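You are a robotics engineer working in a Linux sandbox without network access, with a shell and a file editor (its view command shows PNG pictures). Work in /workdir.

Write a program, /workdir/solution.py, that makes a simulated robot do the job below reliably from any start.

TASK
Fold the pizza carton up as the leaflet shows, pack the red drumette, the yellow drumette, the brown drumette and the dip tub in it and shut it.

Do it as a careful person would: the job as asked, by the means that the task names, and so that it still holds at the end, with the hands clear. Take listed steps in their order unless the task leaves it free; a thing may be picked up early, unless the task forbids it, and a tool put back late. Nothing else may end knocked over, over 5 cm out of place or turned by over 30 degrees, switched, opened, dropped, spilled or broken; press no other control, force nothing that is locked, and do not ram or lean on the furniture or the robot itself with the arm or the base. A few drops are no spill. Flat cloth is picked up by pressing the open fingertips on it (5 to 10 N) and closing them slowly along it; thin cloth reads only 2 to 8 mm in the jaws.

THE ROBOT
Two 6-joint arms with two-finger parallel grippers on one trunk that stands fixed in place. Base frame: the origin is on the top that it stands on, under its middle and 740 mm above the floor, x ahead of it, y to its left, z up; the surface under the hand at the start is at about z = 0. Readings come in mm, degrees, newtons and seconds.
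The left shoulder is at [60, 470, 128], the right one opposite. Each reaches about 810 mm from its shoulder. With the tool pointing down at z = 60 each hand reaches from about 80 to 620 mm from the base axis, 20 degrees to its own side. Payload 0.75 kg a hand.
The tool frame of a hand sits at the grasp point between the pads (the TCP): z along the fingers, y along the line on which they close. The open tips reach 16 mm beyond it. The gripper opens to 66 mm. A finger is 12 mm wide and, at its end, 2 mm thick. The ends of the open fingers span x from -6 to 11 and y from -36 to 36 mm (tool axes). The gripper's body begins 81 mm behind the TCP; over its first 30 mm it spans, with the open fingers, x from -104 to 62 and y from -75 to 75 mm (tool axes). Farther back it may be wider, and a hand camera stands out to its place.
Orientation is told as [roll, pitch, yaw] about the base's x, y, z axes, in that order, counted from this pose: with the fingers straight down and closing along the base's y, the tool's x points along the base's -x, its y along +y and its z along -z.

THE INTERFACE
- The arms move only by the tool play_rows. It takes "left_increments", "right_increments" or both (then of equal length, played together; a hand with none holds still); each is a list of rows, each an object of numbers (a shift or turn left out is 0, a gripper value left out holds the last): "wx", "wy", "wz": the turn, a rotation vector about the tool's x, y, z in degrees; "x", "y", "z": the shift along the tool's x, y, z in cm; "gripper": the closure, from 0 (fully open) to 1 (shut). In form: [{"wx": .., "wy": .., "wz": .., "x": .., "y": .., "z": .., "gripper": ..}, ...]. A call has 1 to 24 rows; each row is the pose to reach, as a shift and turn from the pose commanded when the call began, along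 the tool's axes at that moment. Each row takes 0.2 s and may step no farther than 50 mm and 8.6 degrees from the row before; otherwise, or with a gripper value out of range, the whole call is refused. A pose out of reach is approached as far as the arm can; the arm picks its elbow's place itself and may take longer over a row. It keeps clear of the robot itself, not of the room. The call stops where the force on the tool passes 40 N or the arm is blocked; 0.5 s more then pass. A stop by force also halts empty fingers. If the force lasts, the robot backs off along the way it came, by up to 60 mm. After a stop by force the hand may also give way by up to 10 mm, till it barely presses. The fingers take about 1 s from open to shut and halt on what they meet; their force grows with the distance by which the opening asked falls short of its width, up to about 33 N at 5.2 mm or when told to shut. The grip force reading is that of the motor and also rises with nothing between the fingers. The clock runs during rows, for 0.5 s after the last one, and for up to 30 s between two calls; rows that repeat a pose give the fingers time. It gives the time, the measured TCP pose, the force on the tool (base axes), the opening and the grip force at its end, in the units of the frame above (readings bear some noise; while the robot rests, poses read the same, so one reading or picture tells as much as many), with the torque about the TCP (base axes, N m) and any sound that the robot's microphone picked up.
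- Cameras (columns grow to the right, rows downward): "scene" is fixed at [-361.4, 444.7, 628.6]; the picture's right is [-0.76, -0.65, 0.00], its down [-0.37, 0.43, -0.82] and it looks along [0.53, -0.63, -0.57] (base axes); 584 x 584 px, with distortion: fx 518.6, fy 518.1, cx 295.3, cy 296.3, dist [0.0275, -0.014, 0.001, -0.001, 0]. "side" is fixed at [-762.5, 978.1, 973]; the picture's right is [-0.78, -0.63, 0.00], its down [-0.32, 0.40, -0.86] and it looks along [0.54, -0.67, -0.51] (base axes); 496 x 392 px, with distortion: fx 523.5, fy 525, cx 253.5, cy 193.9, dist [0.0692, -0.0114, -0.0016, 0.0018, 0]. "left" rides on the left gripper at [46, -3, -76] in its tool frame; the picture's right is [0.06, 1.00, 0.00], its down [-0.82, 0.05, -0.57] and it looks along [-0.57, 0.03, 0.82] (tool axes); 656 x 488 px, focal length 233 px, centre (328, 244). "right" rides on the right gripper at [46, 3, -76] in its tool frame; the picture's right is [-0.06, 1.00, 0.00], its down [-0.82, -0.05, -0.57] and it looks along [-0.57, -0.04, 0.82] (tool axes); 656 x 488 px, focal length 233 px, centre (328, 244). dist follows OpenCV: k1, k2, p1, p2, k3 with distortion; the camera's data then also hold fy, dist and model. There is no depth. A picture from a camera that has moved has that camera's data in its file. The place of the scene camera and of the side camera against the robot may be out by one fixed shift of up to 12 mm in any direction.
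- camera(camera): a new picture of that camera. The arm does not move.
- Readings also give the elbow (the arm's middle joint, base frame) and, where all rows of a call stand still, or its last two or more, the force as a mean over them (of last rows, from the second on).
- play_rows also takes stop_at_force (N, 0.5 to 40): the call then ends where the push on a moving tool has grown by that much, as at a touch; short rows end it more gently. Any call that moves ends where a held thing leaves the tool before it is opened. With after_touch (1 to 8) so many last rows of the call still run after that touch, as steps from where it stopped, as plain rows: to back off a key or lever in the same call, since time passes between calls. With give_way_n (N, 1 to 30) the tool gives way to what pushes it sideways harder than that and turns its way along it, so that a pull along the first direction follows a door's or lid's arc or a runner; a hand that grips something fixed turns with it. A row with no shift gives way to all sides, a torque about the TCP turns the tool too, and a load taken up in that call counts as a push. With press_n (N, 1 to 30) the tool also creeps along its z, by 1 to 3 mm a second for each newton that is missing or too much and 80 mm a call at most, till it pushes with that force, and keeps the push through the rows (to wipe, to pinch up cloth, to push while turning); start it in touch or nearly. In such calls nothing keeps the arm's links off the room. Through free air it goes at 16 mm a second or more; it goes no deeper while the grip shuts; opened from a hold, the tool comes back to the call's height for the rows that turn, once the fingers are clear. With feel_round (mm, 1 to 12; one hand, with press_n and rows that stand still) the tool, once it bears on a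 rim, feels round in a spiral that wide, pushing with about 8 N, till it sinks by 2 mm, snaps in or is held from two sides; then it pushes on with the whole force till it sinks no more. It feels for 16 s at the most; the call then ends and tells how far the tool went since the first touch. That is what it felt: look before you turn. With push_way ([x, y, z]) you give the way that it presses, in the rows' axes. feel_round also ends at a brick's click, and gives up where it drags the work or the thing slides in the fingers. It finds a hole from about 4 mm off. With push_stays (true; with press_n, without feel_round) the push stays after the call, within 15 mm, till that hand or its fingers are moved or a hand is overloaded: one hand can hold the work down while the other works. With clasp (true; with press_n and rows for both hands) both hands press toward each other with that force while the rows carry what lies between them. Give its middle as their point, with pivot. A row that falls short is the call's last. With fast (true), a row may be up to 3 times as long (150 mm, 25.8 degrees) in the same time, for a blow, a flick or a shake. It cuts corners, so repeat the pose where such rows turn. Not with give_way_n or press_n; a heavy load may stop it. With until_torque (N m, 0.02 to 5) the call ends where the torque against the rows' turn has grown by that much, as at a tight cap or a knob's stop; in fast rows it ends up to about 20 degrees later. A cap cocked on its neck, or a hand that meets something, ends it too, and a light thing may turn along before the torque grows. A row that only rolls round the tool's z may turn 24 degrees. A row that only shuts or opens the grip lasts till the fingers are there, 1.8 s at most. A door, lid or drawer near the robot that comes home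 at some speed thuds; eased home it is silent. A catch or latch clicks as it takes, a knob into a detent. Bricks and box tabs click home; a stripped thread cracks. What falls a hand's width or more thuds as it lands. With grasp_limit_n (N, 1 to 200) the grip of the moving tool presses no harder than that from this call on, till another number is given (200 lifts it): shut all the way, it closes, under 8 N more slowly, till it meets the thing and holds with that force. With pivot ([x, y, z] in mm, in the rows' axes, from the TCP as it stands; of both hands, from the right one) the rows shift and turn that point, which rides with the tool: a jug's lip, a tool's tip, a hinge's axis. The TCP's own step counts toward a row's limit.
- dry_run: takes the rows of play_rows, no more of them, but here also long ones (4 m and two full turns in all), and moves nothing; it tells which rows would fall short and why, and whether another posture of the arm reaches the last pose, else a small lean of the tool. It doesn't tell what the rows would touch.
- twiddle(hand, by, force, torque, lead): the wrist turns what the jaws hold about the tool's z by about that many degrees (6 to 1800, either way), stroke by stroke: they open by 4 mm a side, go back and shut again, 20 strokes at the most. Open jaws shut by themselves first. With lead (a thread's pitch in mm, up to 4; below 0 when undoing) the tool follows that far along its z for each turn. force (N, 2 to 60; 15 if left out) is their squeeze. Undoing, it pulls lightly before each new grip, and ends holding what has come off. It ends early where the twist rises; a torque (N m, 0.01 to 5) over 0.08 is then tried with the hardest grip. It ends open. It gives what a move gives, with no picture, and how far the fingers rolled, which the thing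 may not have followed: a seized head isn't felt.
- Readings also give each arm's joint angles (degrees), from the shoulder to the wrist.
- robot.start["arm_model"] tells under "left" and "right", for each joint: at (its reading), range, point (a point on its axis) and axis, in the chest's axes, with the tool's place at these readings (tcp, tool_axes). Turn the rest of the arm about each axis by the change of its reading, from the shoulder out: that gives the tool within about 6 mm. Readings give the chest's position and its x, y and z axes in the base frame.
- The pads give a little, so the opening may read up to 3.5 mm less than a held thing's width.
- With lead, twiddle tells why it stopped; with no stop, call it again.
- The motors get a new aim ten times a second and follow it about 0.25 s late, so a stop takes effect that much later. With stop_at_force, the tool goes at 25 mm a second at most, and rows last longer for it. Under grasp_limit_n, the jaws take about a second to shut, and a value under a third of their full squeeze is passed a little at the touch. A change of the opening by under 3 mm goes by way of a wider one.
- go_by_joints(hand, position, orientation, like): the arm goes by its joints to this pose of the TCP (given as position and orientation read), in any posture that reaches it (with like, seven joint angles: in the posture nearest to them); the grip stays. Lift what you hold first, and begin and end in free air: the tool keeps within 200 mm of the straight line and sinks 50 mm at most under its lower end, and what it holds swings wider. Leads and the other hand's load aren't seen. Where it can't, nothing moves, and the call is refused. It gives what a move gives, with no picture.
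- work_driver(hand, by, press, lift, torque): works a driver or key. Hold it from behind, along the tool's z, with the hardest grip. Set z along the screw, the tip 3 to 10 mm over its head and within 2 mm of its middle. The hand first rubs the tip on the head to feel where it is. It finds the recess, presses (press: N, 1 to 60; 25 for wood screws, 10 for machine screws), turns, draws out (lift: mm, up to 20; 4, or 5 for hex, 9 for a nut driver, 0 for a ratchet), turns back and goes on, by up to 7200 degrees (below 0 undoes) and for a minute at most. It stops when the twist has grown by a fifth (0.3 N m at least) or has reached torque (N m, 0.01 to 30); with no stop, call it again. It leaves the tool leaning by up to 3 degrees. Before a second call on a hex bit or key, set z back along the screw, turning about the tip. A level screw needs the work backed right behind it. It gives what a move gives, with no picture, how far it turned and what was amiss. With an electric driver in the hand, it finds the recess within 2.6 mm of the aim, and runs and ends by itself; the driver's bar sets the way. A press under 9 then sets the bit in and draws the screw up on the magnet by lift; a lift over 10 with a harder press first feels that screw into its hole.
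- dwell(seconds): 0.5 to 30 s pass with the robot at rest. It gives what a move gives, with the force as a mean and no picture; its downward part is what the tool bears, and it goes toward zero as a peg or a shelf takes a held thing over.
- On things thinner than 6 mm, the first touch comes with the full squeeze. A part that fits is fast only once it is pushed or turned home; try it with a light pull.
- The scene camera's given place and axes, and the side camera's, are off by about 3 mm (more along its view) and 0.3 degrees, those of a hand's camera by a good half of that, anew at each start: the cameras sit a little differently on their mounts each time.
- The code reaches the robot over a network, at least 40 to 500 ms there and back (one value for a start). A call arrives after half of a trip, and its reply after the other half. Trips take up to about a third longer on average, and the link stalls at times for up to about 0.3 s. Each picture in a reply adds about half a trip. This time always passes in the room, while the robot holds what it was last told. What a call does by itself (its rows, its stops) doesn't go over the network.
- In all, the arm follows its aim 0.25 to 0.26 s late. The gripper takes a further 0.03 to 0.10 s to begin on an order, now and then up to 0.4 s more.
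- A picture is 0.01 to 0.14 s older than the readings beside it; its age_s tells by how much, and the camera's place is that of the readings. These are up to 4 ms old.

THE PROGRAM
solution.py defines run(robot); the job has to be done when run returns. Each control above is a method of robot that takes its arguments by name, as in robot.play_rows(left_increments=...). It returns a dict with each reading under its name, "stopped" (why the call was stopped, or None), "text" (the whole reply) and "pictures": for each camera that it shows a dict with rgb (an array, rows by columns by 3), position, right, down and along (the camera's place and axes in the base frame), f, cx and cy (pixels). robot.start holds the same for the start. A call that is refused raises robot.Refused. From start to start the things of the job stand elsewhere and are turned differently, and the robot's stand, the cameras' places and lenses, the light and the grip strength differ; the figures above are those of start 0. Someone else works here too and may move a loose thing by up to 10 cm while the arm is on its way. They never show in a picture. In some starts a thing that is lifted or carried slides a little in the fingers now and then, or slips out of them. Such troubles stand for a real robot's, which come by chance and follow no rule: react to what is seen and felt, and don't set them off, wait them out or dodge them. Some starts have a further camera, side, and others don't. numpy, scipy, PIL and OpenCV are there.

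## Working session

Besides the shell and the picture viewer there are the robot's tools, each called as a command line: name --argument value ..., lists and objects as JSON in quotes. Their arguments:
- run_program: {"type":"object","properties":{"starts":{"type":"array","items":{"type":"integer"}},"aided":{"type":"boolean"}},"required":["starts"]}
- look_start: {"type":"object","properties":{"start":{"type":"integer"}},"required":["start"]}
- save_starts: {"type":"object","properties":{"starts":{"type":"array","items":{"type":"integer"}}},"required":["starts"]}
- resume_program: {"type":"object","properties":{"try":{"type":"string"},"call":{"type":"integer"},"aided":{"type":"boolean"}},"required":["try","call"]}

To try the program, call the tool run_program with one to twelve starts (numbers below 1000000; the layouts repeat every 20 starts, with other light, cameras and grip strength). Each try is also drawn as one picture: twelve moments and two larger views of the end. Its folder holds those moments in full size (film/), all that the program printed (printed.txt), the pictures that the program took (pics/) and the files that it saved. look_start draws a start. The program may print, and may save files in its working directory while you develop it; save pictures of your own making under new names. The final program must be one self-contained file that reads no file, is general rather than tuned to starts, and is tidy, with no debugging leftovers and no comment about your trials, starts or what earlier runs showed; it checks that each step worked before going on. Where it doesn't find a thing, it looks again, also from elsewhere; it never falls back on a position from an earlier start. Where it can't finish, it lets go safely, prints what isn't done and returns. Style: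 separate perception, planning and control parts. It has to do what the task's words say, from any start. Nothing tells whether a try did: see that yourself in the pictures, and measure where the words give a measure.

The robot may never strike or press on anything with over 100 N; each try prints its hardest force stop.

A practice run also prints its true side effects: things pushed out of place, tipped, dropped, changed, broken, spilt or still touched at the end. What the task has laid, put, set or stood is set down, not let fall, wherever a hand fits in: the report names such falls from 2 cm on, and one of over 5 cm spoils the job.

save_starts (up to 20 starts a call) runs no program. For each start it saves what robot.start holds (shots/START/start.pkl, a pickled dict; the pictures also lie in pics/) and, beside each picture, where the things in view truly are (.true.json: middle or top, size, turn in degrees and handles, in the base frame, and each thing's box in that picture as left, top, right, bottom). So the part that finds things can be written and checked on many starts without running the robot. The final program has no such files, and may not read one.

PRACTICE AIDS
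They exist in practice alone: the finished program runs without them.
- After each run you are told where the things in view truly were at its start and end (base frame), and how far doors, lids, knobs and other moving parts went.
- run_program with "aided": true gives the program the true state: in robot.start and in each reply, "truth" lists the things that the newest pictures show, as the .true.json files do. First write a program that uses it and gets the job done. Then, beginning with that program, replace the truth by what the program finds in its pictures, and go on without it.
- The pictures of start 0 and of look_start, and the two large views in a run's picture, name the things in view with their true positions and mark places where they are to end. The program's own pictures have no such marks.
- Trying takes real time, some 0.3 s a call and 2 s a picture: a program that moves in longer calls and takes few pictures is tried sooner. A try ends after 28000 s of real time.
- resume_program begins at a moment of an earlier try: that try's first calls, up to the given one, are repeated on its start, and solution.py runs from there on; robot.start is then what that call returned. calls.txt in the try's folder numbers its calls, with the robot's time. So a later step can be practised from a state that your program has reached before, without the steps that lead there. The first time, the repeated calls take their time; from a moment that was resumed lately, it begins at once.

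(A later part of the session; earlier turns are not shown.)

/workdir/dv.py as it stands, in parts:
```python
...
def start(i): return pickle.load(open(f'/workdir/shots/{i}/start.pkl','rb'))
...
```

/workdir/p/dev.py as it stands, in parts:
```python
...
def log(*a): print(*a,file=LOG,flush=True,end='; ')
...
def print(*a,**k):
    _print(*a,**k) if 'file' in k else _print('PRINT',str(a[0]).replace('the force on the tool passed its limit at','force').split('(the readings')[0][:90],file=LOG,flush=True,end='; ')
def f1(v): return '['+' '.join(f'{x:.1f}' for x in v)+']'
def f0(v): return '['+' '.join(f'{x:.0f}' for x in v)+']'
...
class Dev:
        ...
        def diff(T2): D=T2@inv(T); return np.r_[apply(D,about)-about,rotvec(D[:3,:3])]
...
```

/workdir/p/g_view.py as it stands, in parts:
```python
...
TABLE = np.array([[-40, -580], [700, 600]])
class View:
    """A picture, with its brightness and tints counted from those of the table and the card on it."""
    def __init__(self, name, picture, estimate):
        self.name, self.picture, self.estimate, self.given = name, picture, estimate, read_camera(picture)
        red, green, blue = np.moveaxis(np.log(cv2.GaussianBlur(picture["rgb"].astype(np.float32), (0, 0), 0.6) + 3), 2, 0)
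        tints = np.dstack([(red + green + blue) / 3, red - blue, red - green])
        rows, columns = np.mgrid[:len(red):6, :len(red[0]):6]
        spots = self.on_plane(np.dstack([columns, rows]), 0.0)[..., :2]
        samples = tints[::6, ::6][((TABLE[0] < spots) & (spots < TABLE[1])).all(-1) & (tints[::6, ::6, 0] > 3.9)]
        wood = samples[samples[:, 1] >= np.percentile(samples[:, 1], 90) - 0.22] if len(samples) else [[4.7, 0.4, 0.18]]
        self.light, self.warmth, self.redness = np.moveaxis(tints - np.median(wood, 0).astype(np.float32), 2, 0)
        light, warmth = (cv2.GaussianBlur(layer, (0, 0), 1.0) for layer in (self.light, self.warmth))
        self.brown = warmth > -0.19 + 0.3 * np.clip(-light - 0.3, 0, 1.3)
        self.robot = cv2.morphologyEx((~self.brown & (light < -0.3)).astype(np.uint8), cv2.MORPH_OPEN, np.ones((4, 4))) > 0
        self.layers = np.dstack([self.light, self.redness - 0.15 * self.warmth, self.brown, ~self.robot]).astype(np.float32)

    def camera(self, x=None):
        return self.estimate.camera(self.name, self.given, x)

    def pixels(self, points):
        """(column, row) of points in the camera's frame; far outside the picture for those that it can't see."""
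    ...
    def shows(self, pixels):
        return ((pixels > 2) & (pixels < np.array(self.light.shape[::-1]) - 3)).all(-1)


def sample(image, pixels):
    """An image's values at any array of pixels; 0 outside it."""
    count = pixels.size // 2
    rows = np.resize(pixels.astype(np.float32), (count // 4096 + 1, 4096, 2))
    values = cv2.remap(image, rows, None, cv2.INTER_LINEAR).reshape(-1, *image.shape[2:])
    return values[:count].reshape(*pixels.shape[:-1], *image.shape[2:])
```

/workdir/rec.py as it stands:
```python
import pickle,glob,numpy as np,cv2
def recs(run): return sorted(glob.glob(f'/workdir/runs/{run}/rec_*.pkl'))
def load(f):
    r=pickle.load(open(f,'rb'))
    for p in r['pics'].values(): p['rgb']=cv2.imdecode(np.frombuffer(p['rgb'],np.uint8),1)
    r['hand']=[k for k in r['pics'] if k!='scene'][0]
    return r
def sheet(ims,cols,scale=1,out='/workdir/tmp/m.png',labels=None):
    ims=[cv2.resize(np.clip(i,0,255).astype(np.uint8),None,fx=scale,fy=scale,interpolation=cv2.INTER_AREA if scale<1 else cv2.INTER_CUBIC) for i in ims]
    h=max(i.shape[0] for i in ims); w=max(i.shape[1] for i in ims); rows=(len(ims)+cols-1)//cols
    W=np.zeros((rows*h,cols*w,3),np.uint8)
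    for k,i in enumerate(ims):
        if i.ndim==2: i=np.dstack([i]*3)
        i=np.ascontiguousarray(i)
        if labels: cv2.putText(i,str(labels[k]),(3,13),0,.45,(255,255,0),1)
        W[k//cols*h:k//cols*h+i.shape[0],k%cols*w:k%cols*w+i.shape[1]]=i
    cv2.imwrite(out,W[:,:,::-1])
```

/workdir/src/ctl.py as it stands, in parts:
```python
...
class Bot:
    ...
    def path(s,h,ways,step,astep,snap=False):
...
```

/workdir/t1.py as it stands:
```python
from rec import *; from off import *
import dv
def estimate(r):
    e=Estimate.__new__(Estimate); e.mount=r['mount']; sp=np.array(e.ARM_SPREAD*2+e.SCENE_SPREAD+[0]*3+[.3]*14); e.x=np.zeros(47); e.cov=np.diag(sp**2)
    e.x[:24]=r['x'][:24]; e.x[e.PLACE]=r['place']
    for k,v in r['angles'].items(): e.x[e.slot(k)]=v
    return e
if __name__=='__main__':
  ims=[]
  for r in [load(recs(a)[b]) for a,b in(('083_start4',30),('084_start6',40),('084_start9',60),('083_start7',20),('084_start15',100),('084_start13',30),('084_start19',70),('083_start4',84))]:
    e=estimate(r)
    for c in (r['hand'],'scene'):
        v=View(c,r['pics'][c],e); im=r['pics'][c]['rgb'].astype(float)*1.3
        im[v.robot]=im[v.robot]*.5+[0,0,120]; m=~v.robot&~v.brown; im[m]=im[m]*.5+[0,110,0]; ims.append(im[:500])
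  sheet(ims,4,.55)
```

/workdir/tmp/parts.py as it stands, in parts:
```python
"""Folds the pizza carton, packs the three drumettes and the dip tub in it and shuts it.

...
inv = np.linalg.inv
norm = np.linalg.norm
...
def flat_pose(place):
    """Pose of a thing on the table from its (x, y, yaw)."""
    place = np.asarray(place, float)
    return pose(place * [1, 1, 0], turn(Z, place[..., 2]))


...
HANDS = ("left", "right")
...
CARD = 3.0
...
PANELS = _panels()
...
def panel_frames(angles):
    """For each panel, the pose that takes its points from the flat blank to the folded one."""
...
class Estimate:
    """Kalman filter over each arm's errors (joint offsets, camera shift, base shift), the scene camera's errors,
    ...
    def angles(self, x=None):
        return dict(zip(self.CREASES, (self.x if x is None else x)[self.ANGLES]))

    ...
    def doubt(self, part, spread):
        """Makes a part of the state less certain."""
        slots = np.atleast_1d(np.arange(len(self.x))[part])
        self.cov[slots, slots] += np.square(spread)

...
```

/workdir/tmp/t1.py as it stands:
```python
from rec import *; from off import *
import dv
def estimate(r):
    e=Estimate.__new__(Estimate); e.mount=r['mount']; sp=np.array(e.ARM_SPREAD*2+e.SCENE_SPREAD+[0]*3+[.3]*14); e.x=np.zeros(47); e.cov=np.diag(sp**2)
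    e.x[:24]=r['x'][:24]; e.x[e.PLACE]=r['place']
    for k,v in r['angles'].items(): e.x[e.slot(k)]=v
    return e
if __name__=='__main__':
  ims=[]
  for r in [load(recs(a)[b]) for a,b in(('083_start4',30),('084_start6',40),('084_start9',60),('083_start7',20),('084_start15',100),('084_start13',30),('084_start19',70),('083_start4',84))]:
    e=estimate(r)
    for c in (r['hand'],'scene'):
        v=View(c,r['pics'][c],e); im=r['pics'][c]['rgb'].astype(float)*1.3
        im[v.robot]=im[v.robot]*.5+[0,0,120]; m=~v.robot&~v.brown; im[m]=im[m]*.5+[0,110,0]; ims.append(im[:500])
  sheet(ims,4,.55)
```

View /workdir/tmp/m.png

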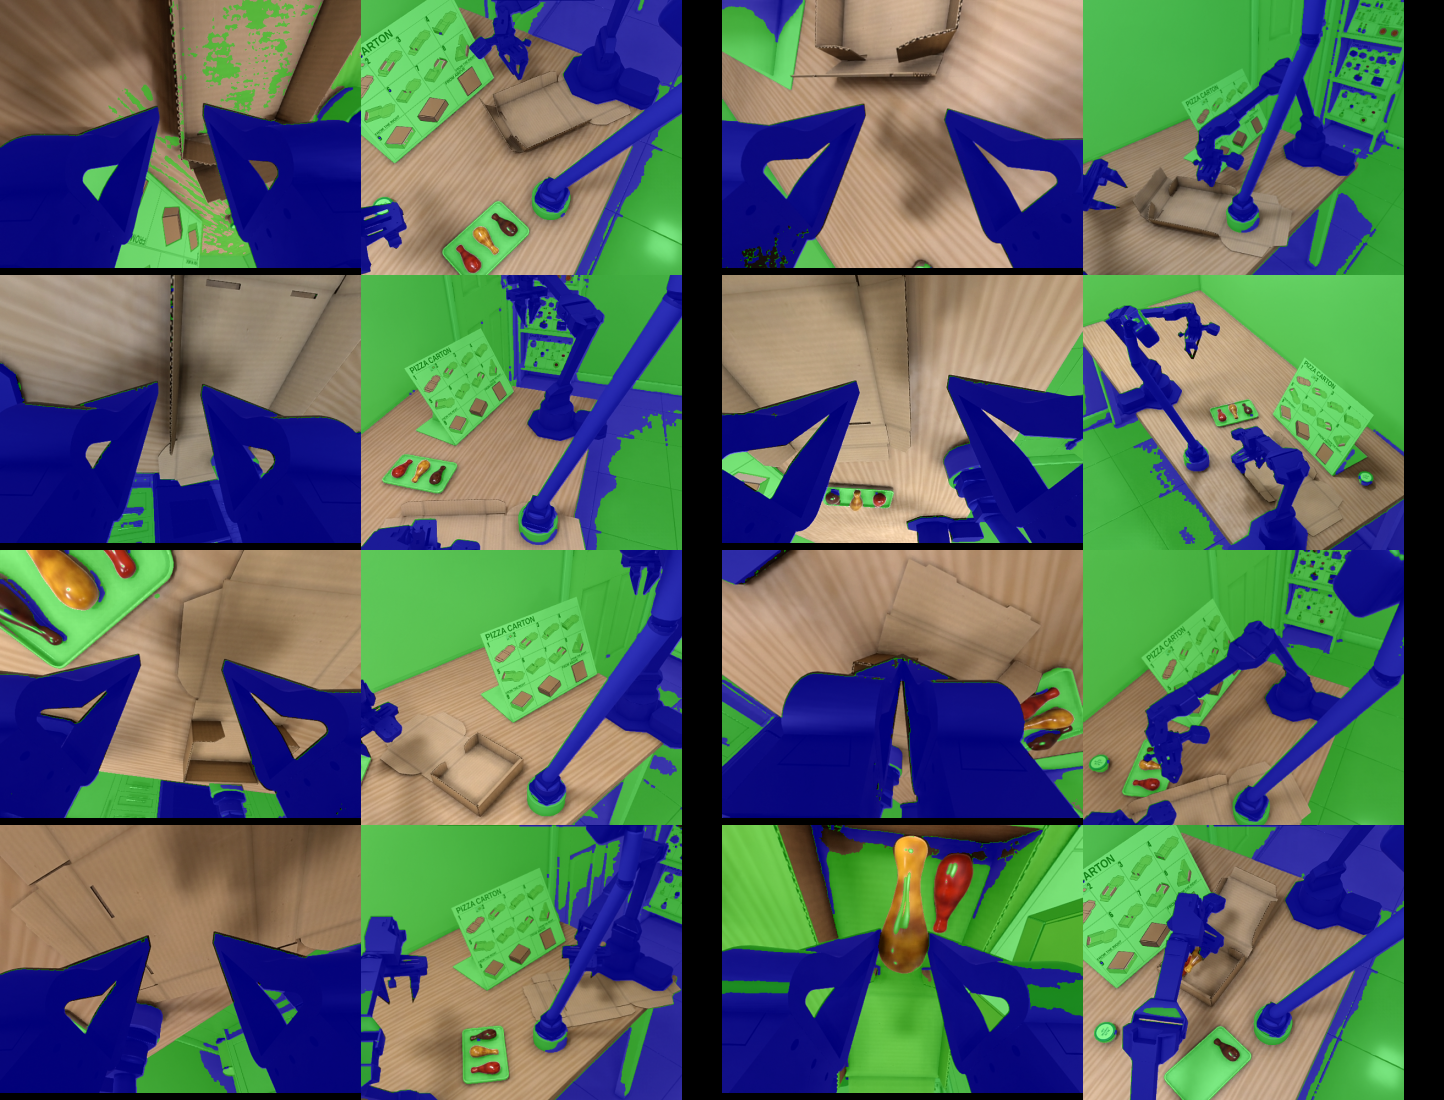

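```bash
cd /workdir && python3 - <<'E'
s=open('p/g_view.py').read()
a=s.index('        samples = tints'); b=s.index('        self.light, self.warmth')
s=s[:a]+'''        samples = tints[::6, ::6][((TABLE[0] < spots) & (spots < TABLE[1])).all(-1)]
        wood = samples[(samples[:, 0] > 4.15) & (0.18 < samples[:, 1]) & (samples[:, 1] < 0.62)]
        wood = np.vstack([wood, np.tile([4.7, 0.4, 0.18], (60, 1))])
'''+s[b:]
open('p/g_view.py','w').write(s)
E
cat > p/h_carton.py <<'E'


# ======================================================================================
# Perception: the carton, from its edges and creases
# ======================================================================================

RIM, CREASE, SLOT = range(3)
MAP_CORNER, MAP_SIZE = np.array([-150, -200]), np.array([300, 550])


def _panel_map():
    """For each mm of the flat blank, the number of the panel there, or -1."""
    numbers = np.full(MAP_SIZE[::-1], -1, np.int16)
    for number, panel in enumerate(PANELS.values()):
        cv2.fillPoly(numbers, [np.rint(16 * (panel["outline"] - MAP_CORNER)).astype(np.int32)], number, shift=4)
    return numbers


PANEL_MAP = _panel_map()


def panel_at(points):
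    x, y = np.moveaxis(np.clip(np.rint(points - MAP_CORNER), 0, MAP_SIZE - 1).astype(int), -1, 0)
    return PANEL_MAP[y, x]


def _marks():
    """Short pieces of the blank's lines: their panel, the one next to it, kind, middle, half length and inward way."""
    marks = []

    def add(number, a, b, kind=None):
        count, inward = max(1, round(norm(b - a) / 24)), (b - a)[::-1] * [-1, 1] / norm(b - a)
        for middle in np.linspace(a, b, 2 * count + 1)[1::2] if norm(b - a) > 12 else []:
            inward = inward if panel_at(middle + 2 * inward) == number else -inward
            beyond = number if kind else panel_at(middle - 1.4 * inward)
            if beyond <= number:
                marks.append((number, beyond if beyond >= 0 else number, kind or (CREASE if 0 <= beyond < number else RIM),
                              [*middle, 0], [*(b - a) / (2 * count), 0], [*inward, 0]))

    for number, panel in enumerate(PANELS.values()):
        for a, b in zip(panel["outline"], np.roll(panel["outline"], 1, 0)):
            add(number, a, b)
    for sign in (1, -1):
        add(0, np.array([34 * sign, -79.3]), np.array([67 * sign, -79.3]), SLOT)
    return [np.array(column) for column in zip(*marks)]


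MARK_PANEL, MARK_PARENT, MARK_KIND, MARK_MIDDLE, MARK_HALF, MARK_INWARD = _marks()


def panels_in_view(view, x):
    """The panels' poses in the camera's frame, for a row of states."""
    return np.array([inv(view.camera(state)) @ flat_pose(state[Estimate.PLACE]) @ np.array(list(panel_frames(view.estimate.angles(state)).values()))
                     for state in x])


def carry(frames, points):
    return (frames[..., :3, :3] @ points[..., None])[..., 0] + frames[..., :3, 3]


class Lines:
    """The marks that a camera sees of the carton in any of a row of states, as dark bands or as outlines."""

    def __init__(self, view, states, wanted=True):
        frames = panels_in_view(view, states)
        eye = inv(frames)[..., :3, 3]
        facing = (eye - [0, 0, CARD / 2])[..., 2]
        inside, parent_inside = facing[:, MARK_PANEL] > 0, facing[:, MARK_PARENT] > 0
        bent = np.clip(np.c_[np.zeros(len(states)), states[:, Estimate.ANGLES]][:, MARK_PANEL], 0, 110)
        cut_face = (MARK_KIND == RIM) & (((eye[:, MARK_PANEL] - MARK_MIDDLE) * MARK_INWARD).sum(-1) < 0)
        groove = (MARK_KIND == SLOT) | (MARK_KIND == CREASE) & inside & parent_inside

        # A line lies along a face's border; a band reaches across the cut face, or to both sides of a groove.
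        spot = MARK_MIDDLE + CARD * Z * np.where(cut_face, 0.5, inside)[..., None]
        spot = spot + MARK_INWARD * (groove * CARD / 2 * np.tan(np.radians(bent / 2)))[..., None]
        across = np.where(cut_face[..., None], CARD / 2 * Z, 1.8 * MARK_INWARD * groove[..., None])
        own = frames[:, MARK_PANEL]
        middle = carry(own, spot)
        centre, a, b, edge, within = (view.pixels(carry(own, spot + way)) for way in (0, -MARK_HALF, MARK_HALF, across, 10 * MARK_INWARD))
        length = norm(b - a, axis=-1) + 1e-6
        normal = (b - a)[..., ::-1] * [-1, 1] / length[..., None]
        depth = ((within - centre) * normal).sum(-1)
        seen = wanted & view.shows(a) & view.shows(b) & (length > 6) & (cut_face | (np.abs(depth) > 1.2))
        seen &= (MARK_KIND == RIM) | groove & inside | ~inside & (bent > 25)

        state, mark = np.nonzero(seen)
        eyes, ends = eye[state], carry(inv(frames)[state], middle[seen][:, None])
        share = (CARD / 2 - ends[..., 2]) / (eyes[..., 2] - ends[..., 2])
        hidden = (panel_at((ends + share[..., None] * (eyes - ends))[..., :2]) == np.arange(len(PANELS))) & (share > 0) & (share < 1)
        hidden[np.arange(len(mark)), MARK_PANEL[mark]] = False
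        seen[state, mark] = ~hidden.any(-1)

        self.view, (self.state, self.mark) = view, np.nonzero(seen)
        self.spot, self.centre, self.half = spot[seen], centre[seen], (b - a)[seen] / 2
        self.normal = (normal * np.where(depth < 0, -1, 1)[..., None])[seen]
        self.width = np.abs(((edge - centre) * normal).sum(-1))[seen]
        self.depth, self.cut_face, self.groove, self.bent = np.abs(depth[seen]), cut_face[seen], groove[seen], bent[seen]
        self.weight = np.minimum(length[seen] / 16, 1)
        self.scale = view.picture["f"] / middle[seen][:, 2]

    def slopes(self, states):
        """How far each line lies across from where it is now, in each of these states."""
        moved = self.view.pixels(carry(panels_in_view(self.view, states)[:, MARK_PANEL[self.mark]], self.spot))
        return ((moved - self.centre) * self.normal).sum(-1).T

    def profiles(self, offsets):
        along = np.linspace(-0.9, 0.9, 10)[:, None, None]
        return sample(self.view.layers, self.centre[:, None, None] + self.half[:, None, None] * along
                      + self.normal[:, None, None] * offsets[:, None]).mean(1)
E
cat > ov.py <<'E'
from t1 import *
def overlay(v,x,s=2,col=None,gain=1.3):
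    L=Lines(v,x[None]); im=cv2.resize(np.clip(v.picture['rgb']*gain,0,255).astype(np.uint8),None,fx=s,fy=s,interpolation=cv2.INTER_CUBIC)
    for i in range(len(L.mark)):
        c=(255,0,0) if L.cut_face[i] else (0,200,0) if L.groove[i] else (0,0,255)
        if col is not None: c=col(L,i)
        for t in(-.5,.5): cv2.circle(im,tuple(np.rint(((L.centre[i]+t*L.half[i]+.5)*s-.5)*8).astype(int)),10,c,-1,cv2.LINE_AA,3)
    if v.name=='scene' and len(L.mark):
        m=(L.centre.min(0)+L.centre.max(0))/2*s; im=cv2.getRectSubPix(im,(int(330*s),int(244*s)),tuple(map(float,m)))
    else: im=im[:int(300*s)]
    return im
if __name__=='__main__':
    print(len(MARK_KIND),np.bincount(MARK_KIND)); ims=[]
    for r in [load(recs(a)[b]) for a,b in(('083_start4',30),('083_start4',52),('083_start4',74))]:
        e=estimate(r)
        ims+=[overlay(View(r['hand'],r['pics'][r['hand']],e),e.x,1.3),overlay(View('scene',r['pics']['scene'],e),e.x,1.7)]
    sheet(ims,2)
E
python3 ov.py
```

```text
163 [83 78  2]
```

View /workdir/tmp/m.png

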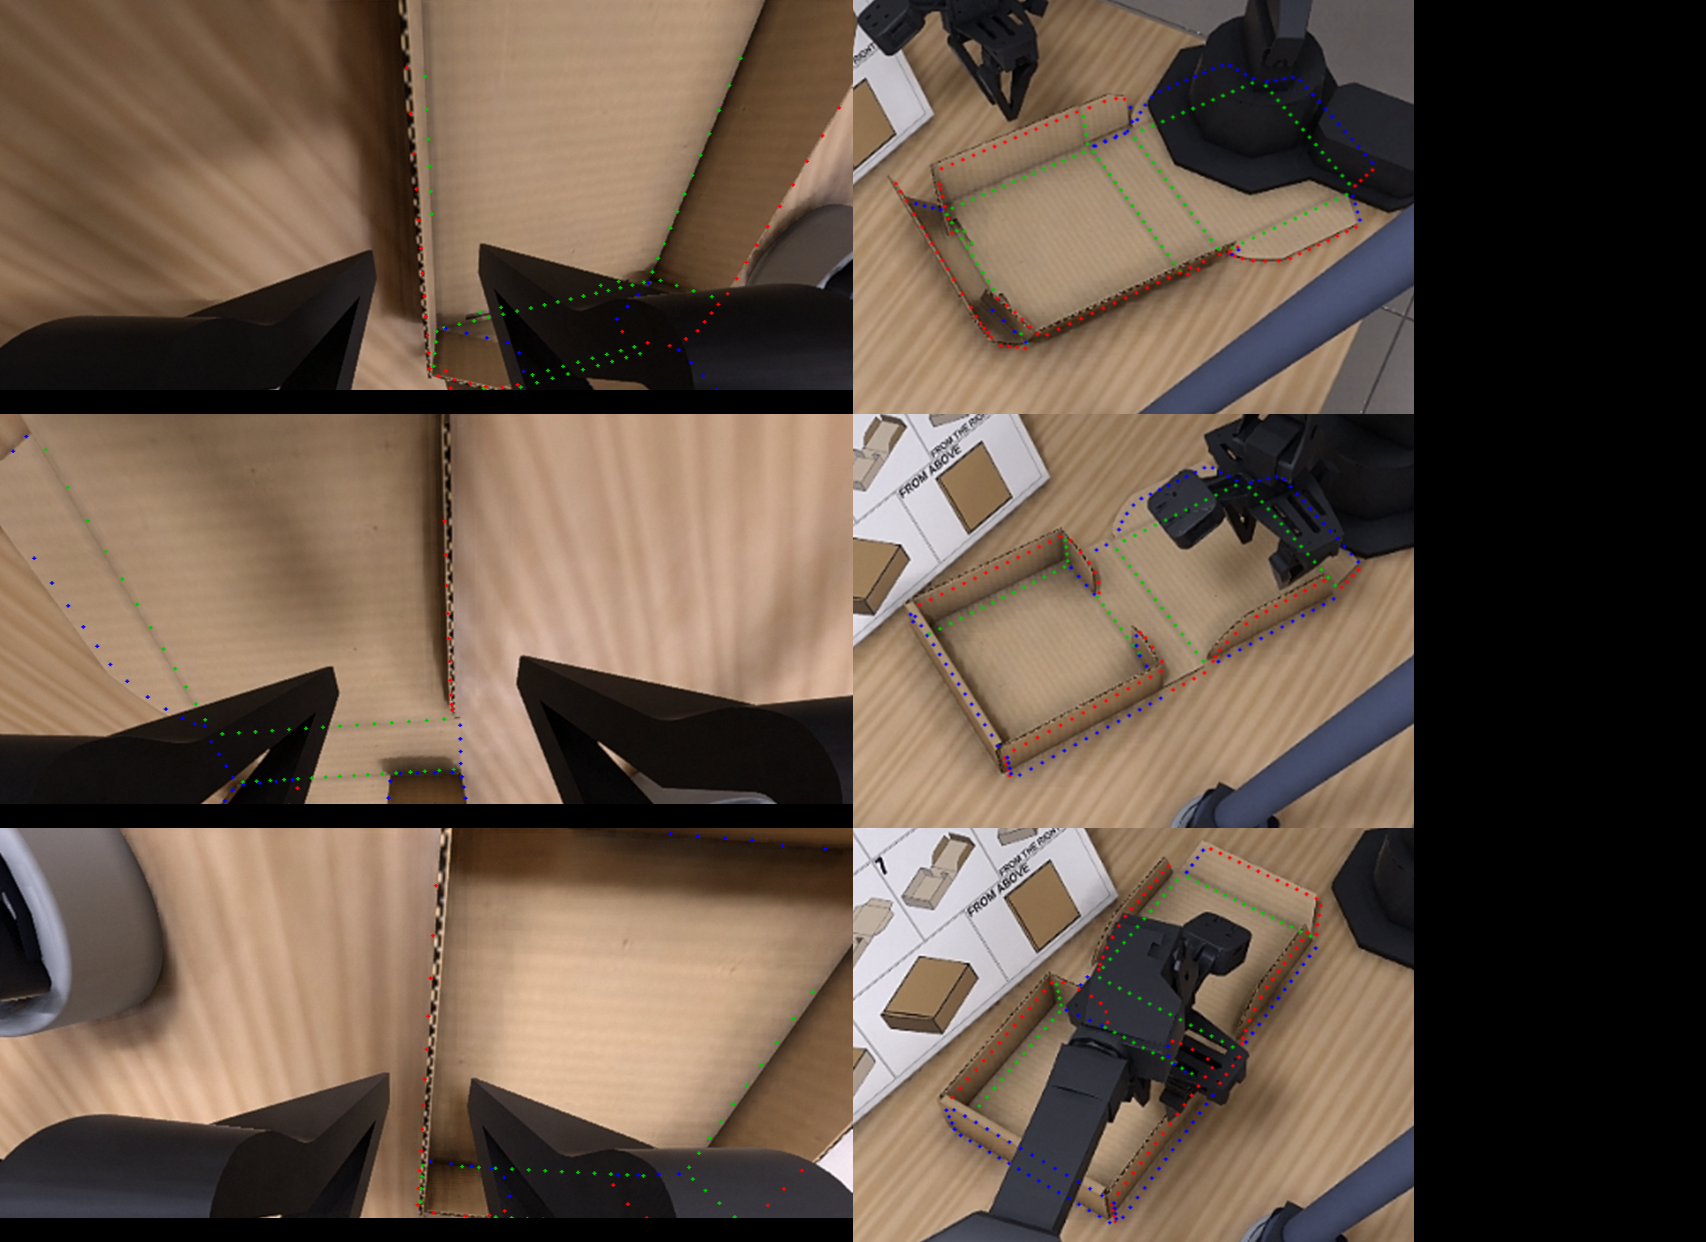

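```bash
cd /workdir && python3 - <<'E'
s=open('p/h_carton.py').read()
a=s.index('    def profiles(')
s=s[:a]+'''    def features(self, offsets):
        pad = np.arange(offsets[0] - 16, offsets[-1] + 16.1, STEP)
        strips = sample(self.view.layers, self.centre[:, None, None] + self.half[:, None, None] * np.linspace(-0.9, 0.9, 11)[:, None, None]
                        + self.normal[:, None, None] * pad[:, None])
        dashes = np.minimum(np.abs(np.diff(strips[..., 0], axis=1)), 0.25).mean(1)
        sums = np.cumsum(np.dstack([strips.mean(1), dashes]), 1)

        def mean(near, far):
            first, last = (np.rint((offsets + np.reshape(bound, (-1, 1)) - pad[0]) / STEP).astype(int) for bound in (near, far))
            rows = np.arange(len(sums))[:, None]
            return np.moveaxis((sums[rows, last] - sums[rows, first - 1]) / (last - first + 1)[..., None], -1, 0)

        w = np.clip(self.width, 0.5, 7)
        return mean(-w, w), mean(w + 1, w + 2.5), mean(-w - 2.5, -w - 1), mean(w + 3, w + 7), mean(-w - 7, -w - 3)

    def evidence(self, offsets):
        """For each line, shifted by each offset: the log of the odds that it is there; 0 where it would be hidden."""
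        c, i, o, fi, fo = self.features(offsets)
        clear = (np.minimum(c[3], np.minimum(i[3], o[3])) > 0.85) & (i[2] > 0.6)
        dark = np.tanh(np.maximum(0.7 * np.minimum(i[0], o[0]) + 0.3 * np.maximum(i[0], o[0]) - c[0], 0) / np.where(self.groove, 0.04, 0.12)[:, None])
        step = np.tanh(np.abs(i[0] - o[0]) / 0.25)
        tint = np.tanh(np.maximum(o[1] - i[1], 0) / 0.03)
        dash = np.tanh(np.maximum(c[4] - np.maximum(fi[4], fo[4]), 0) / 0.06)
        r = np.where(self.cut_face[:, None], 0.6 * dark + 0.7 * dash + 0.25 * tint + 0.2 * step,
                     np.where(self.groove[:, None], np.maximum(0.8 * dark, step * (self.bent > 20)[:, None]), 0.6 * tint + 0.7 * step))
        return np.where(clear, np.clip(4 * r - 1.2, -0.8, 2.2), 0) * self.weight[:, None]


STEP = 0.5


def best_match(slopes, offsets, evidence, noise, start, rng, count=240):
    """Finds the state (in units of its spread) at which the lines fall on most evidence. Many guesses go through
    the lines one by one, each as a Kalman filter that draws one of the line's peaks, or none."""
    rows = np.arange(len(slopes))[:, None]
    peaks = np.where(evidence >= ndimage.maximum_filter1d(evidence, 5, axis=1), evidence, -9)
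    best = np.argsort(-peaks, 1)[:, :5]
    spots = offsets[best] + slopes @ start[:, None]
    masses = np.maximum(np.exp(peaks[rows, best]) - 1, 0) * noise[:, None]
    floor = np.exp(np.minimum(ndimage.minimum_filter1d(evidence, 17, axis=1), 0))

    def at(table, lines, z):
        return table[lines, np.clip(np.rint(((z - start) @ slopes[lines].T - offsets[0]) / STEP).astype(int), 0, len(offsets) - 1)]

    z, cov, logs = np.zeros((count, slopes.shape[1])), np.tile(np.eye(slopes.shape[1]), (count, 1, 1)), np.zeros(count)
    for line in np.argsort(-masses.max(1) / noise * rng.uniform(0.2, 1, len(noise))):
        pull = cov @ slopes[line]
        spread = pull @ slopes[line] + noise[line] ** 2
        miss = spots[line] - (z @ slopes[line])[:, None]
        odds = np.c_[masses[line] * np.exp(-miss ** 2 / (2 * spread[:, None])) / np.sqrt(spread[:, None]), at(floor, line, z)].cumsum(1)
        drawn = (odds < odds[:, -1:] * rng.random((count, 1))).sum(1)
        gain = pull * ((drawn < 5) / spread)[:, None]
        z += gain * miss[np.arange(count), drawn % 5][:, None]
        cov -= gain[:, :, None] * pull[:, None, :]
        logs += 0.4 * np.log(odds[:, -1])
        shares = np.exp(logs - logs.max())
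        if shares.sum() ** 2 < 0.3 * count * (shares ** 2).sum():
            kept = np.searchsorted(shares.cumsum() / shares.sum(), (np.arange(count) + 0.5) / count)
            z, cov, logs = z[kept], cov[kept], np.zeros(count)
    scores = at(ndimage.maximum_filter1d(evidence, 3, axis=1), rows[:, 0], z).sum(1) - 0.5 * (z ** 2).sum(1)
    return z[scores.argmax()], cov[scores.argmax()], scores.max()


def align(views, prior, cov, rng, wanted=True, reaches=(44, 6)):
    """Fits the state to the pictures: (state, its covariance, score)."""
    values, ways = np.linalg.eigh(cov)
    root = ways * np.sqrt(np.maximum(values, 0))
    z, found = np.zeros(len(prior)), (prior, cov, 0.0)
    for reach in reaches:
        x, offsets = prior + root @ z, np.arange(-reach, reach + 0.1, STEP)
        seen = [lines for lines in (Lines(view, x[None], wanted) for view in views) if len(lines.mark)]
        if not seen:
            break
        slopes = np.vstack([lines.slopes(x + 0.01 * root.T) for lines in seen]) / 0.01
        evidence = np.vstack([lines.evidence(offsets) for lines in seen])
        noise = np.concatenate([0.6 + 0.35 * lines.scale + 0.25 * lines.width for lines in seen])
        useful = evidence.any(1)
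        _, sizes, basis = np.linalg.svd(slopes[useful] / noise[useful, None], full_matrices=False)
        basis = basis[sizes > 0.3]
        if not len(basis):
            break
        part, part_cov, score = best_match(slopes[useful] @ basis.T, offsets, evidence[useful], noise[useful], basis @ z, rng)
        z = part @ basis
        found = prior + root @ z, cov - root @ basis.T @ (np.eye(len(basis)) - part_cov) @ basis @ root.T, score
    return found
'''
open('p/h_carton.py','w').write(s)
E
cat > calib.py <<'E'
# calibrates the cameras of a recorded run with the true place and angles; saves per-record states
import sys,time; from t1 import *
from multiprocessing import Pool
RUNS=['083_start4','083_start7','084_start6','084_start9','084_start13','084_start15','084_start19']
def one(run):
    rng=np.random.default_rng(0); e=None; out={}; sc=[]; t0=time.time()
    for k,f in enumerate(recs(run)):
        r=load(f)
        if e is None:
            e=estimate(r); e.cov[:24,:24]=r['cov'][:24,:24]*2
        if 'pizza carton' not in r['live'] or r['things'] is None: continue
        def reset(sl,val,sd):
            e.x[sl]=val; e.cov[sl,:]=0; e.cov[:,sl]=0; e.doubt(sl,sd)
        reset(e.PLACE,r['place'],[.3,.3,.15]); reset(e.ANGLES,[r['angles'].get(c,0) for c in e.CREASES],.6)
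        h=12*HANDS.index(r['hand']); e.doubt(slice(h,h+6),.06); e.doubt(slice(h+9,h+12),.2)
        vs=[View(c,p,e) for c,p in r['pics'].items()]
        x0=e.x.copy(); e.x,e.cov,s=align(vs,e.x,e.cov,rng); out[f]=e.x.copy(); sc.append(s)
    xs=np.array(list(out.values())); n=len(xs)
    print(run,n,f'{(time.time()-t0)/n:.2f}s',f0(np.percentile(sc,[0,10,50,90])),'scene',f1(xs[n//3,24:30]),f1(xs[-1,24:30]),'\n   R',f1(xs[0,12:24]),f1(xs[-1,12:24]),'\n   L',f1(xs[0,:12]),f1(xs[-1,:12]),flush=True)
    return out
if __name__=='__main__':
    with Pool(2) as p: res=p.map(one,RUNS,1)
    pickle.dump({k:v for r in res for k,v in r.items()},open('tmp/calib.pkl','wb'))
E
export OMP_NUM_THREADS=1; time python3 calib.py
```

```text
083_start7 54 0.52s [56 94 135 164] scene [2.6 -6.6 -13.5 0.4 -0.0 -0.0] [4.8 -7.4 -12.6 0.4 -0.1 -0.0] 
   R [-0.1 0.6 0.6 -1.1 0.8 -0.8 -3.0 -0.4 1.1 0.9 0.0 -0.5] [-0.3 -0.1 0.6 -0.7 1.3 -1.1 -3.9 -0.4 2.5 2.8 4.1 0.6] 
   L [0.8 0.1 -0.1 -1.1 -1.6 2.4 -0.5 1.5 0.9 -1.9 -0.9 -0.4] [0.2 0.1 -0.1 -0.8 -1.6 1.7 -0.7 2.1 0.2 -6.5 -1.1 -1.2]
083_start4 95 0.50s [44 149 189 220] scene [-4.6 -3.6 -6.5 -0.1 0.0 -0.3] [1.2 -1.7 -8.1 -0.1 0.3 -0.3] 
   R [-0.2 0.1 -0.1 0.5 0.2 -0.9 -1.0 -0.2 -0.2 -0.5 1.7 0.1] [-0.3 -0.4 0.6 0.4 -0.3 -1.0 -1.6 0.3 -0.0 -0.6 2.3 -1.6] 
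   L [0.7 0.3 -0.0 -0.5 -1.9 2.2 -1.0 -0.3 1.3 -1.4 1.1 -0.7] [-0.1 0.3 -0.4 -0.3 -1.8 1.7 -1.4 -0.5 1.3 -7.4 1.5 -0.1]
084_start6 126 0.45s [25 76 134 177] scene [-1.9 -8.6 -2.3 0.2 -0.4 -0.0] [-2.2 -8.0 -2.5 0.2 -0.4 0.0] 
   R [-0.5 -0.2 -0.2 0.4 1.4 2.1 1.1 1.0 -2.0 2.1 -1.7 0.9] [-0.3 -0.4 0.4 0.5 0.7 2.3 1.0 0.9 -3.1 3.9 -1.2 3.8] 
   L [0.0 0.1 0.1 0.3 -0.2 2.6 0.8 -2.2 0.5 -0.6 0.3 -0.2] [-0.2 -0.3 0.3 0.6 -0.2 2.5 0.9 -2.4 0.5 -0.2 1.9 -0.4]
084_start13 57 0.43s [84 121 172 225] scene [3.6 -5.4 -7.5 0.3 0.2 -0.1] [2.7 -7.0 -6.2 0.2 0.1 -0.1] 
   R [1.3 0.5 -0.1 -1.3 -2.6 0.2 -3.8 -0.0 1.5 -7.3 -0.8 -0.7] [0.6 0.6 0.1 -1.3 -2.8 -0.2 -4.3 0.1 1.4 -7.9 -0.3 0.9] 
   L [1.0 0.5 -0.0 -4.9 1.8 -1.9 -1.4 0.2 0.7 -1.1 -4.0 0.4] [1.7 0.3 0.3 -5.2 1.7 -1.6 -1.3 0.5 1.3 5.1 -4.5 1.6]
084_start9 183 0.44s [75 123 188 206] scene [1.9 6.9 -4.9 -0.0 -0.6 0.1] [5.9 6.8 -2.4 -0.2 -0.4 -0.1] 
   R [0.5 0.2 -0.3 -0.3 0.1 3.1 0.5 -0.9 -0.6 -0.7 0.4 0.3] [0.0 0.3 -0.3 -0.2 -0.7 3.0 -0.3 -0.8 -0.8 -1.7 -2.1 1.3] 
   L [-1.1 -0.4 0.5 0.3 3.0 -5.0 1.3 0.2 -1.3 1.4 0.6 0.6] [0.2 -0.9 0.4 0.3 3.6 -4.4 1.3 0.3 -0.1 15.2 -0.2 -1.9]
084_start15 159 0.47s [25 141 197 277] scene [7.4 -12.0 0.0 -0.3 -0.0 -0.1] [5.1 -10.2 -3.7 -0.0 -0.0 -0.1] 
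   R [0.1 0.2 0.1 -1.0 0.4 0.4 0.1 -0.5 0.1 0.3 0.6 -0.0] [0.3 0.4 -0.2 -0.9 0.6 0.6 -0.2 0.1 1.3 0.9 1.1 0.4] 
   L [-0.4 0.3 0.2 -0.6 2.8 -1.5 1.2 -1.2 -1.9 3.2 -2.7 0.8] [0.1 0.3 -0.0 -0.2 3.0 -1.4 1.2 -1.4 -1.6 10.3 -1.9 1.5]
084_start19 140 0.53s [103 139 170 195] scene [-0.1 -2.5 -5.3 0.3 -0.4 -0.2] [-3.4 -8.2 1.6 0.1 -0.7 -0.1] 
   R [-0.8 -0.1 0.2 1.6 1.2 0.0 2.1 -0.7 -0.9 2.9 -2.6 0.4] [-0.6 -0.3 -0.1 1.8 1.5 -0.5 2.5 -0.5 1.3 4.9 -3.5 0.8] 
   L [1.8 0.1 -0.5 -3.3 -1.7 1.1 0.9 0.5 1.1 -3.1 -3.8 -0.2] [1.6 0.4 -0.6 -3.4 -1.9 1.1 1.1 0.4 0.6 -6.3 -2.8 -1.3]
real	3m21.497s
user	6m17.950s
sys	0m2.340s
```

```bash
cd /workdir && cat > coll.py <<'E'
from t1 import *
from multiprocessing import Pool
CAL=pickle.load(open('tmp/calib.pkl','rb')); OFF=np.arange(-40,40.1,.5)
def one(f):
    r=load(f); e=estimate(r); e.x=CAL[f]; out=[]
    for c,p in r['pics'].items():
        v=View(c,p,e); L=Lines(v,e.x[None])
        if not len(L.mark): continue
        st=sample(v.layers,L.centre[:,None,None]+L.half[:,None,None]*np.linspace(-.9,.9,11)[:,None,None]+L.normal[:,None,None]*OFF[:,None])
        dash=np.minimum(np.abs(np.diff(st[...,0],axis=1)),.25).mean(1)
        P=np.dstack([st.mean(1),dash]).astype(np.float16)
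        F=np.array(list(panel_frames(e.angles()).values())); zz=carry(F[MARK_PANEL[L.mark]],L.spot)[:,2]
        meta=np.c_[np.full(len(L.mark),c=='scene'),L.mark,L.cut_face,L.groove,L.bent,L.width,L.depth,L.weight,L.scale,zz,norm(L.half,axis=1)]
        ok=(P[:,76:85,3].min(1)>.85)&(P[:,84:92,2].mean(1)>.6); out.append((meta[ok],P[ok]))
    return np.vstack([o[0] for o in out]),np.vstack([o[1] for o in out])
if __name__=='__main__':
    with Pool(2) as p: res=p.map(one,list(CAL)[::2])
    np.savez('tmp/prof.npz',meta=np.vstack([r[0] for r in res]),P=np.vstack([r[1] for r in res]))
E
export OMP_NUM_THREADS=1; time python3 coll.py; cat > tmp/t2.py <<'E'
import sys; sys.path.insert(0,'/workdir')
from t1 import *
import matplotlib; matplotlib.use('Agg'); import matplotlib.pyplot as plt
d=np.load('tmp/prof.npz'); M=d['meta']; P=d['P'].astype(np.float32); OFF=np.arange(-40,40.1,.5)
sc,mk,cut,gr,bent,w,dep,wt,scale,zz,ln=M.T; mk=mk.astype(int); kind=MARK_KIND[mk]; cut=cut>0; gr=gr>0; alongy=np.abs(MARK_HALF[mk,1])>np.abs(MARK_HALF[mk,0])
C={'cut low y':cut&(zz<5)&alongy,'cut low x':cut&(zz<5)&~alongy,'cut high y':cut&(zz>5)&alongy,'cut high x':cut&(zz>5)&~alongy,'sil low':~cut&(kind==0)&(zz<5),'sil high':~cut&(kind==0)&(zz>5),
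'fold low':~gr&(kind==1)&(zz<5),'fold high':~gr&(kind==1)&(zz>5),'groove flat':gr&(kind==1)&(bent<6),'groove bent':gr&(kind==1)&(bent>20),'slot':kind==2}
fig,ax=plt.subplots(4,6,figsize=(17,10)); ax=ax.ravel(); k=0
for nm,m in C.items():
  for s in(1,0):
    mm=m&(sc==s)&((scale>1.1)|(s==1)); p=P[mm][:,56:105]; o=OFF[56:105]; a=ax[k]; k+=1
    for ch,g,col in((0,1,'k'),(1,4,'r'),(4,1,'b')):
        q=(p[...,ch]-(p[:,32:38,ch].mean(1,keepdims=True) if ch<4 else 0))*g; a.plot(o,np.median(q,0),col)
        a.fill_between(o,*np.percentile(q,[20,80],axis=0),color=col,alpha=.15)
    a.axvline(0,color='g',lw=.5); a.set_title(f"{nm} {'scene' if s else 'hand'} n{mm.sum()} w{np.median(w[mm]):.1f}",fontsize=10)
plt.tight_layout(); plt.savefig('tmp/m.png',dpi=90)
E
python3 tmp/t2.py
```

```text
real	0m23.083s
user	0m41.113s
sys	0m2.399s
Traceback (most recent call last):
  File "/workdir/tmp/t2.py", line 3, in <module>
    import matplotlib; matplotlib.use('Agg'); import matplotlib.pyplot as plt
    ^^^^^^^^^^^^^^^^^
ModuleNotFoundError: No module named 'matplotlib'
```

```bash
cd /workdir && cat > prof.py <<'E'
from t1 import *
d=np.load('tmp/prof.npz'); M=d['meta']; P=d['P'].astype(np.float32); OFF=np.arange(-40,40.1,.5)
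sc,mk,cut,gr,bent,w,dep,wt,scale,zz,ln=M.T; mk=mk.astype(int); kind=MARK_KIND[mk]; cut=cut>0; gr=gr>0; alongy=np.abs(MARK_HALF[mk,1])>np.abs(MARK_HALF[mk,0])
C={'cut low y':cut&(zz<5)&alongy,'cut low x':cut&(zz<5)&~alongy,'cut high y':cut&(zz>5)&alongy,'cut high x':cut&(zz>5)&~alongy,'sil low':~cut&(kind==0)&(zz<5),'sil high':~cut&(kind==0)&(zz>5),
'fold low':~gr&(kind==1)&(zz<5),'fold high':~gr&(kind==1)&(zz>5),'groove flat':gr&(kind==1)&(bent<6),'groove bent':gr&(kind==1)&(bent>20),'slot':kind==2}
if __name__=='__main__':
 ims=[];L=[]
 for nm,m in C.items():
  for s in(1,0):
    mm=m&(sc==s)&((scale>1.1)|(s==1)); p=P[mm][:,56:105]; o=OFF[56:105]; im=np.full((220,250,3),255,np.uint8); R=.6 if 'low' not in nm and 'flat' not in nm else .25
    X_=lambda o:(o*10+125); Y_=lambda v:110-v/R*100
    cv2.line(im,(125,0),(125,220),(0,200,0)); cv2.line(im,(0,110),(250,110),(200,200,200))
    for ch,g,col in((0,1,(0,0,0)),(1,4,(255,0,0)),(4,1.5,(0,0,255))):
        q=(p[...,ch]-(p[:,32:38,ch].mean(1,keepdims=True) if ch<4 else 0))*g
        for pc,th in((50,2),(20,1),(80,1)): cv2.polylines(im,[np.c_[X_(o),Y_(np.percentile(q,pc,axis=0))].astype(np.int32)],False,col,th,cv2.LINE_AA)
    cv2.rectangle(im,(0,0),(250,18),(0,0,0),-1); ims.append(im); L.append(f"{nm} {'S' if s else 'H'} n{mm.sum()} w{np.median(w[mm]):.1f} R{R}")
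 sheet(ims,6,1,labels=L)
E
python3 prof.py; python3 -c "import sklearn" ; python3 -c "import torch"
```

```text
Traceback (most recent call last):
  File "<string>", line 1, in <module>
    import sklearn
ModuleNotFoundError: No module named 'sklearn'
Traceback (most recent call last):
  File "<string>", line 1, in <module>
    import torch
ModuleNotFoundError: No module named 'torch'
```

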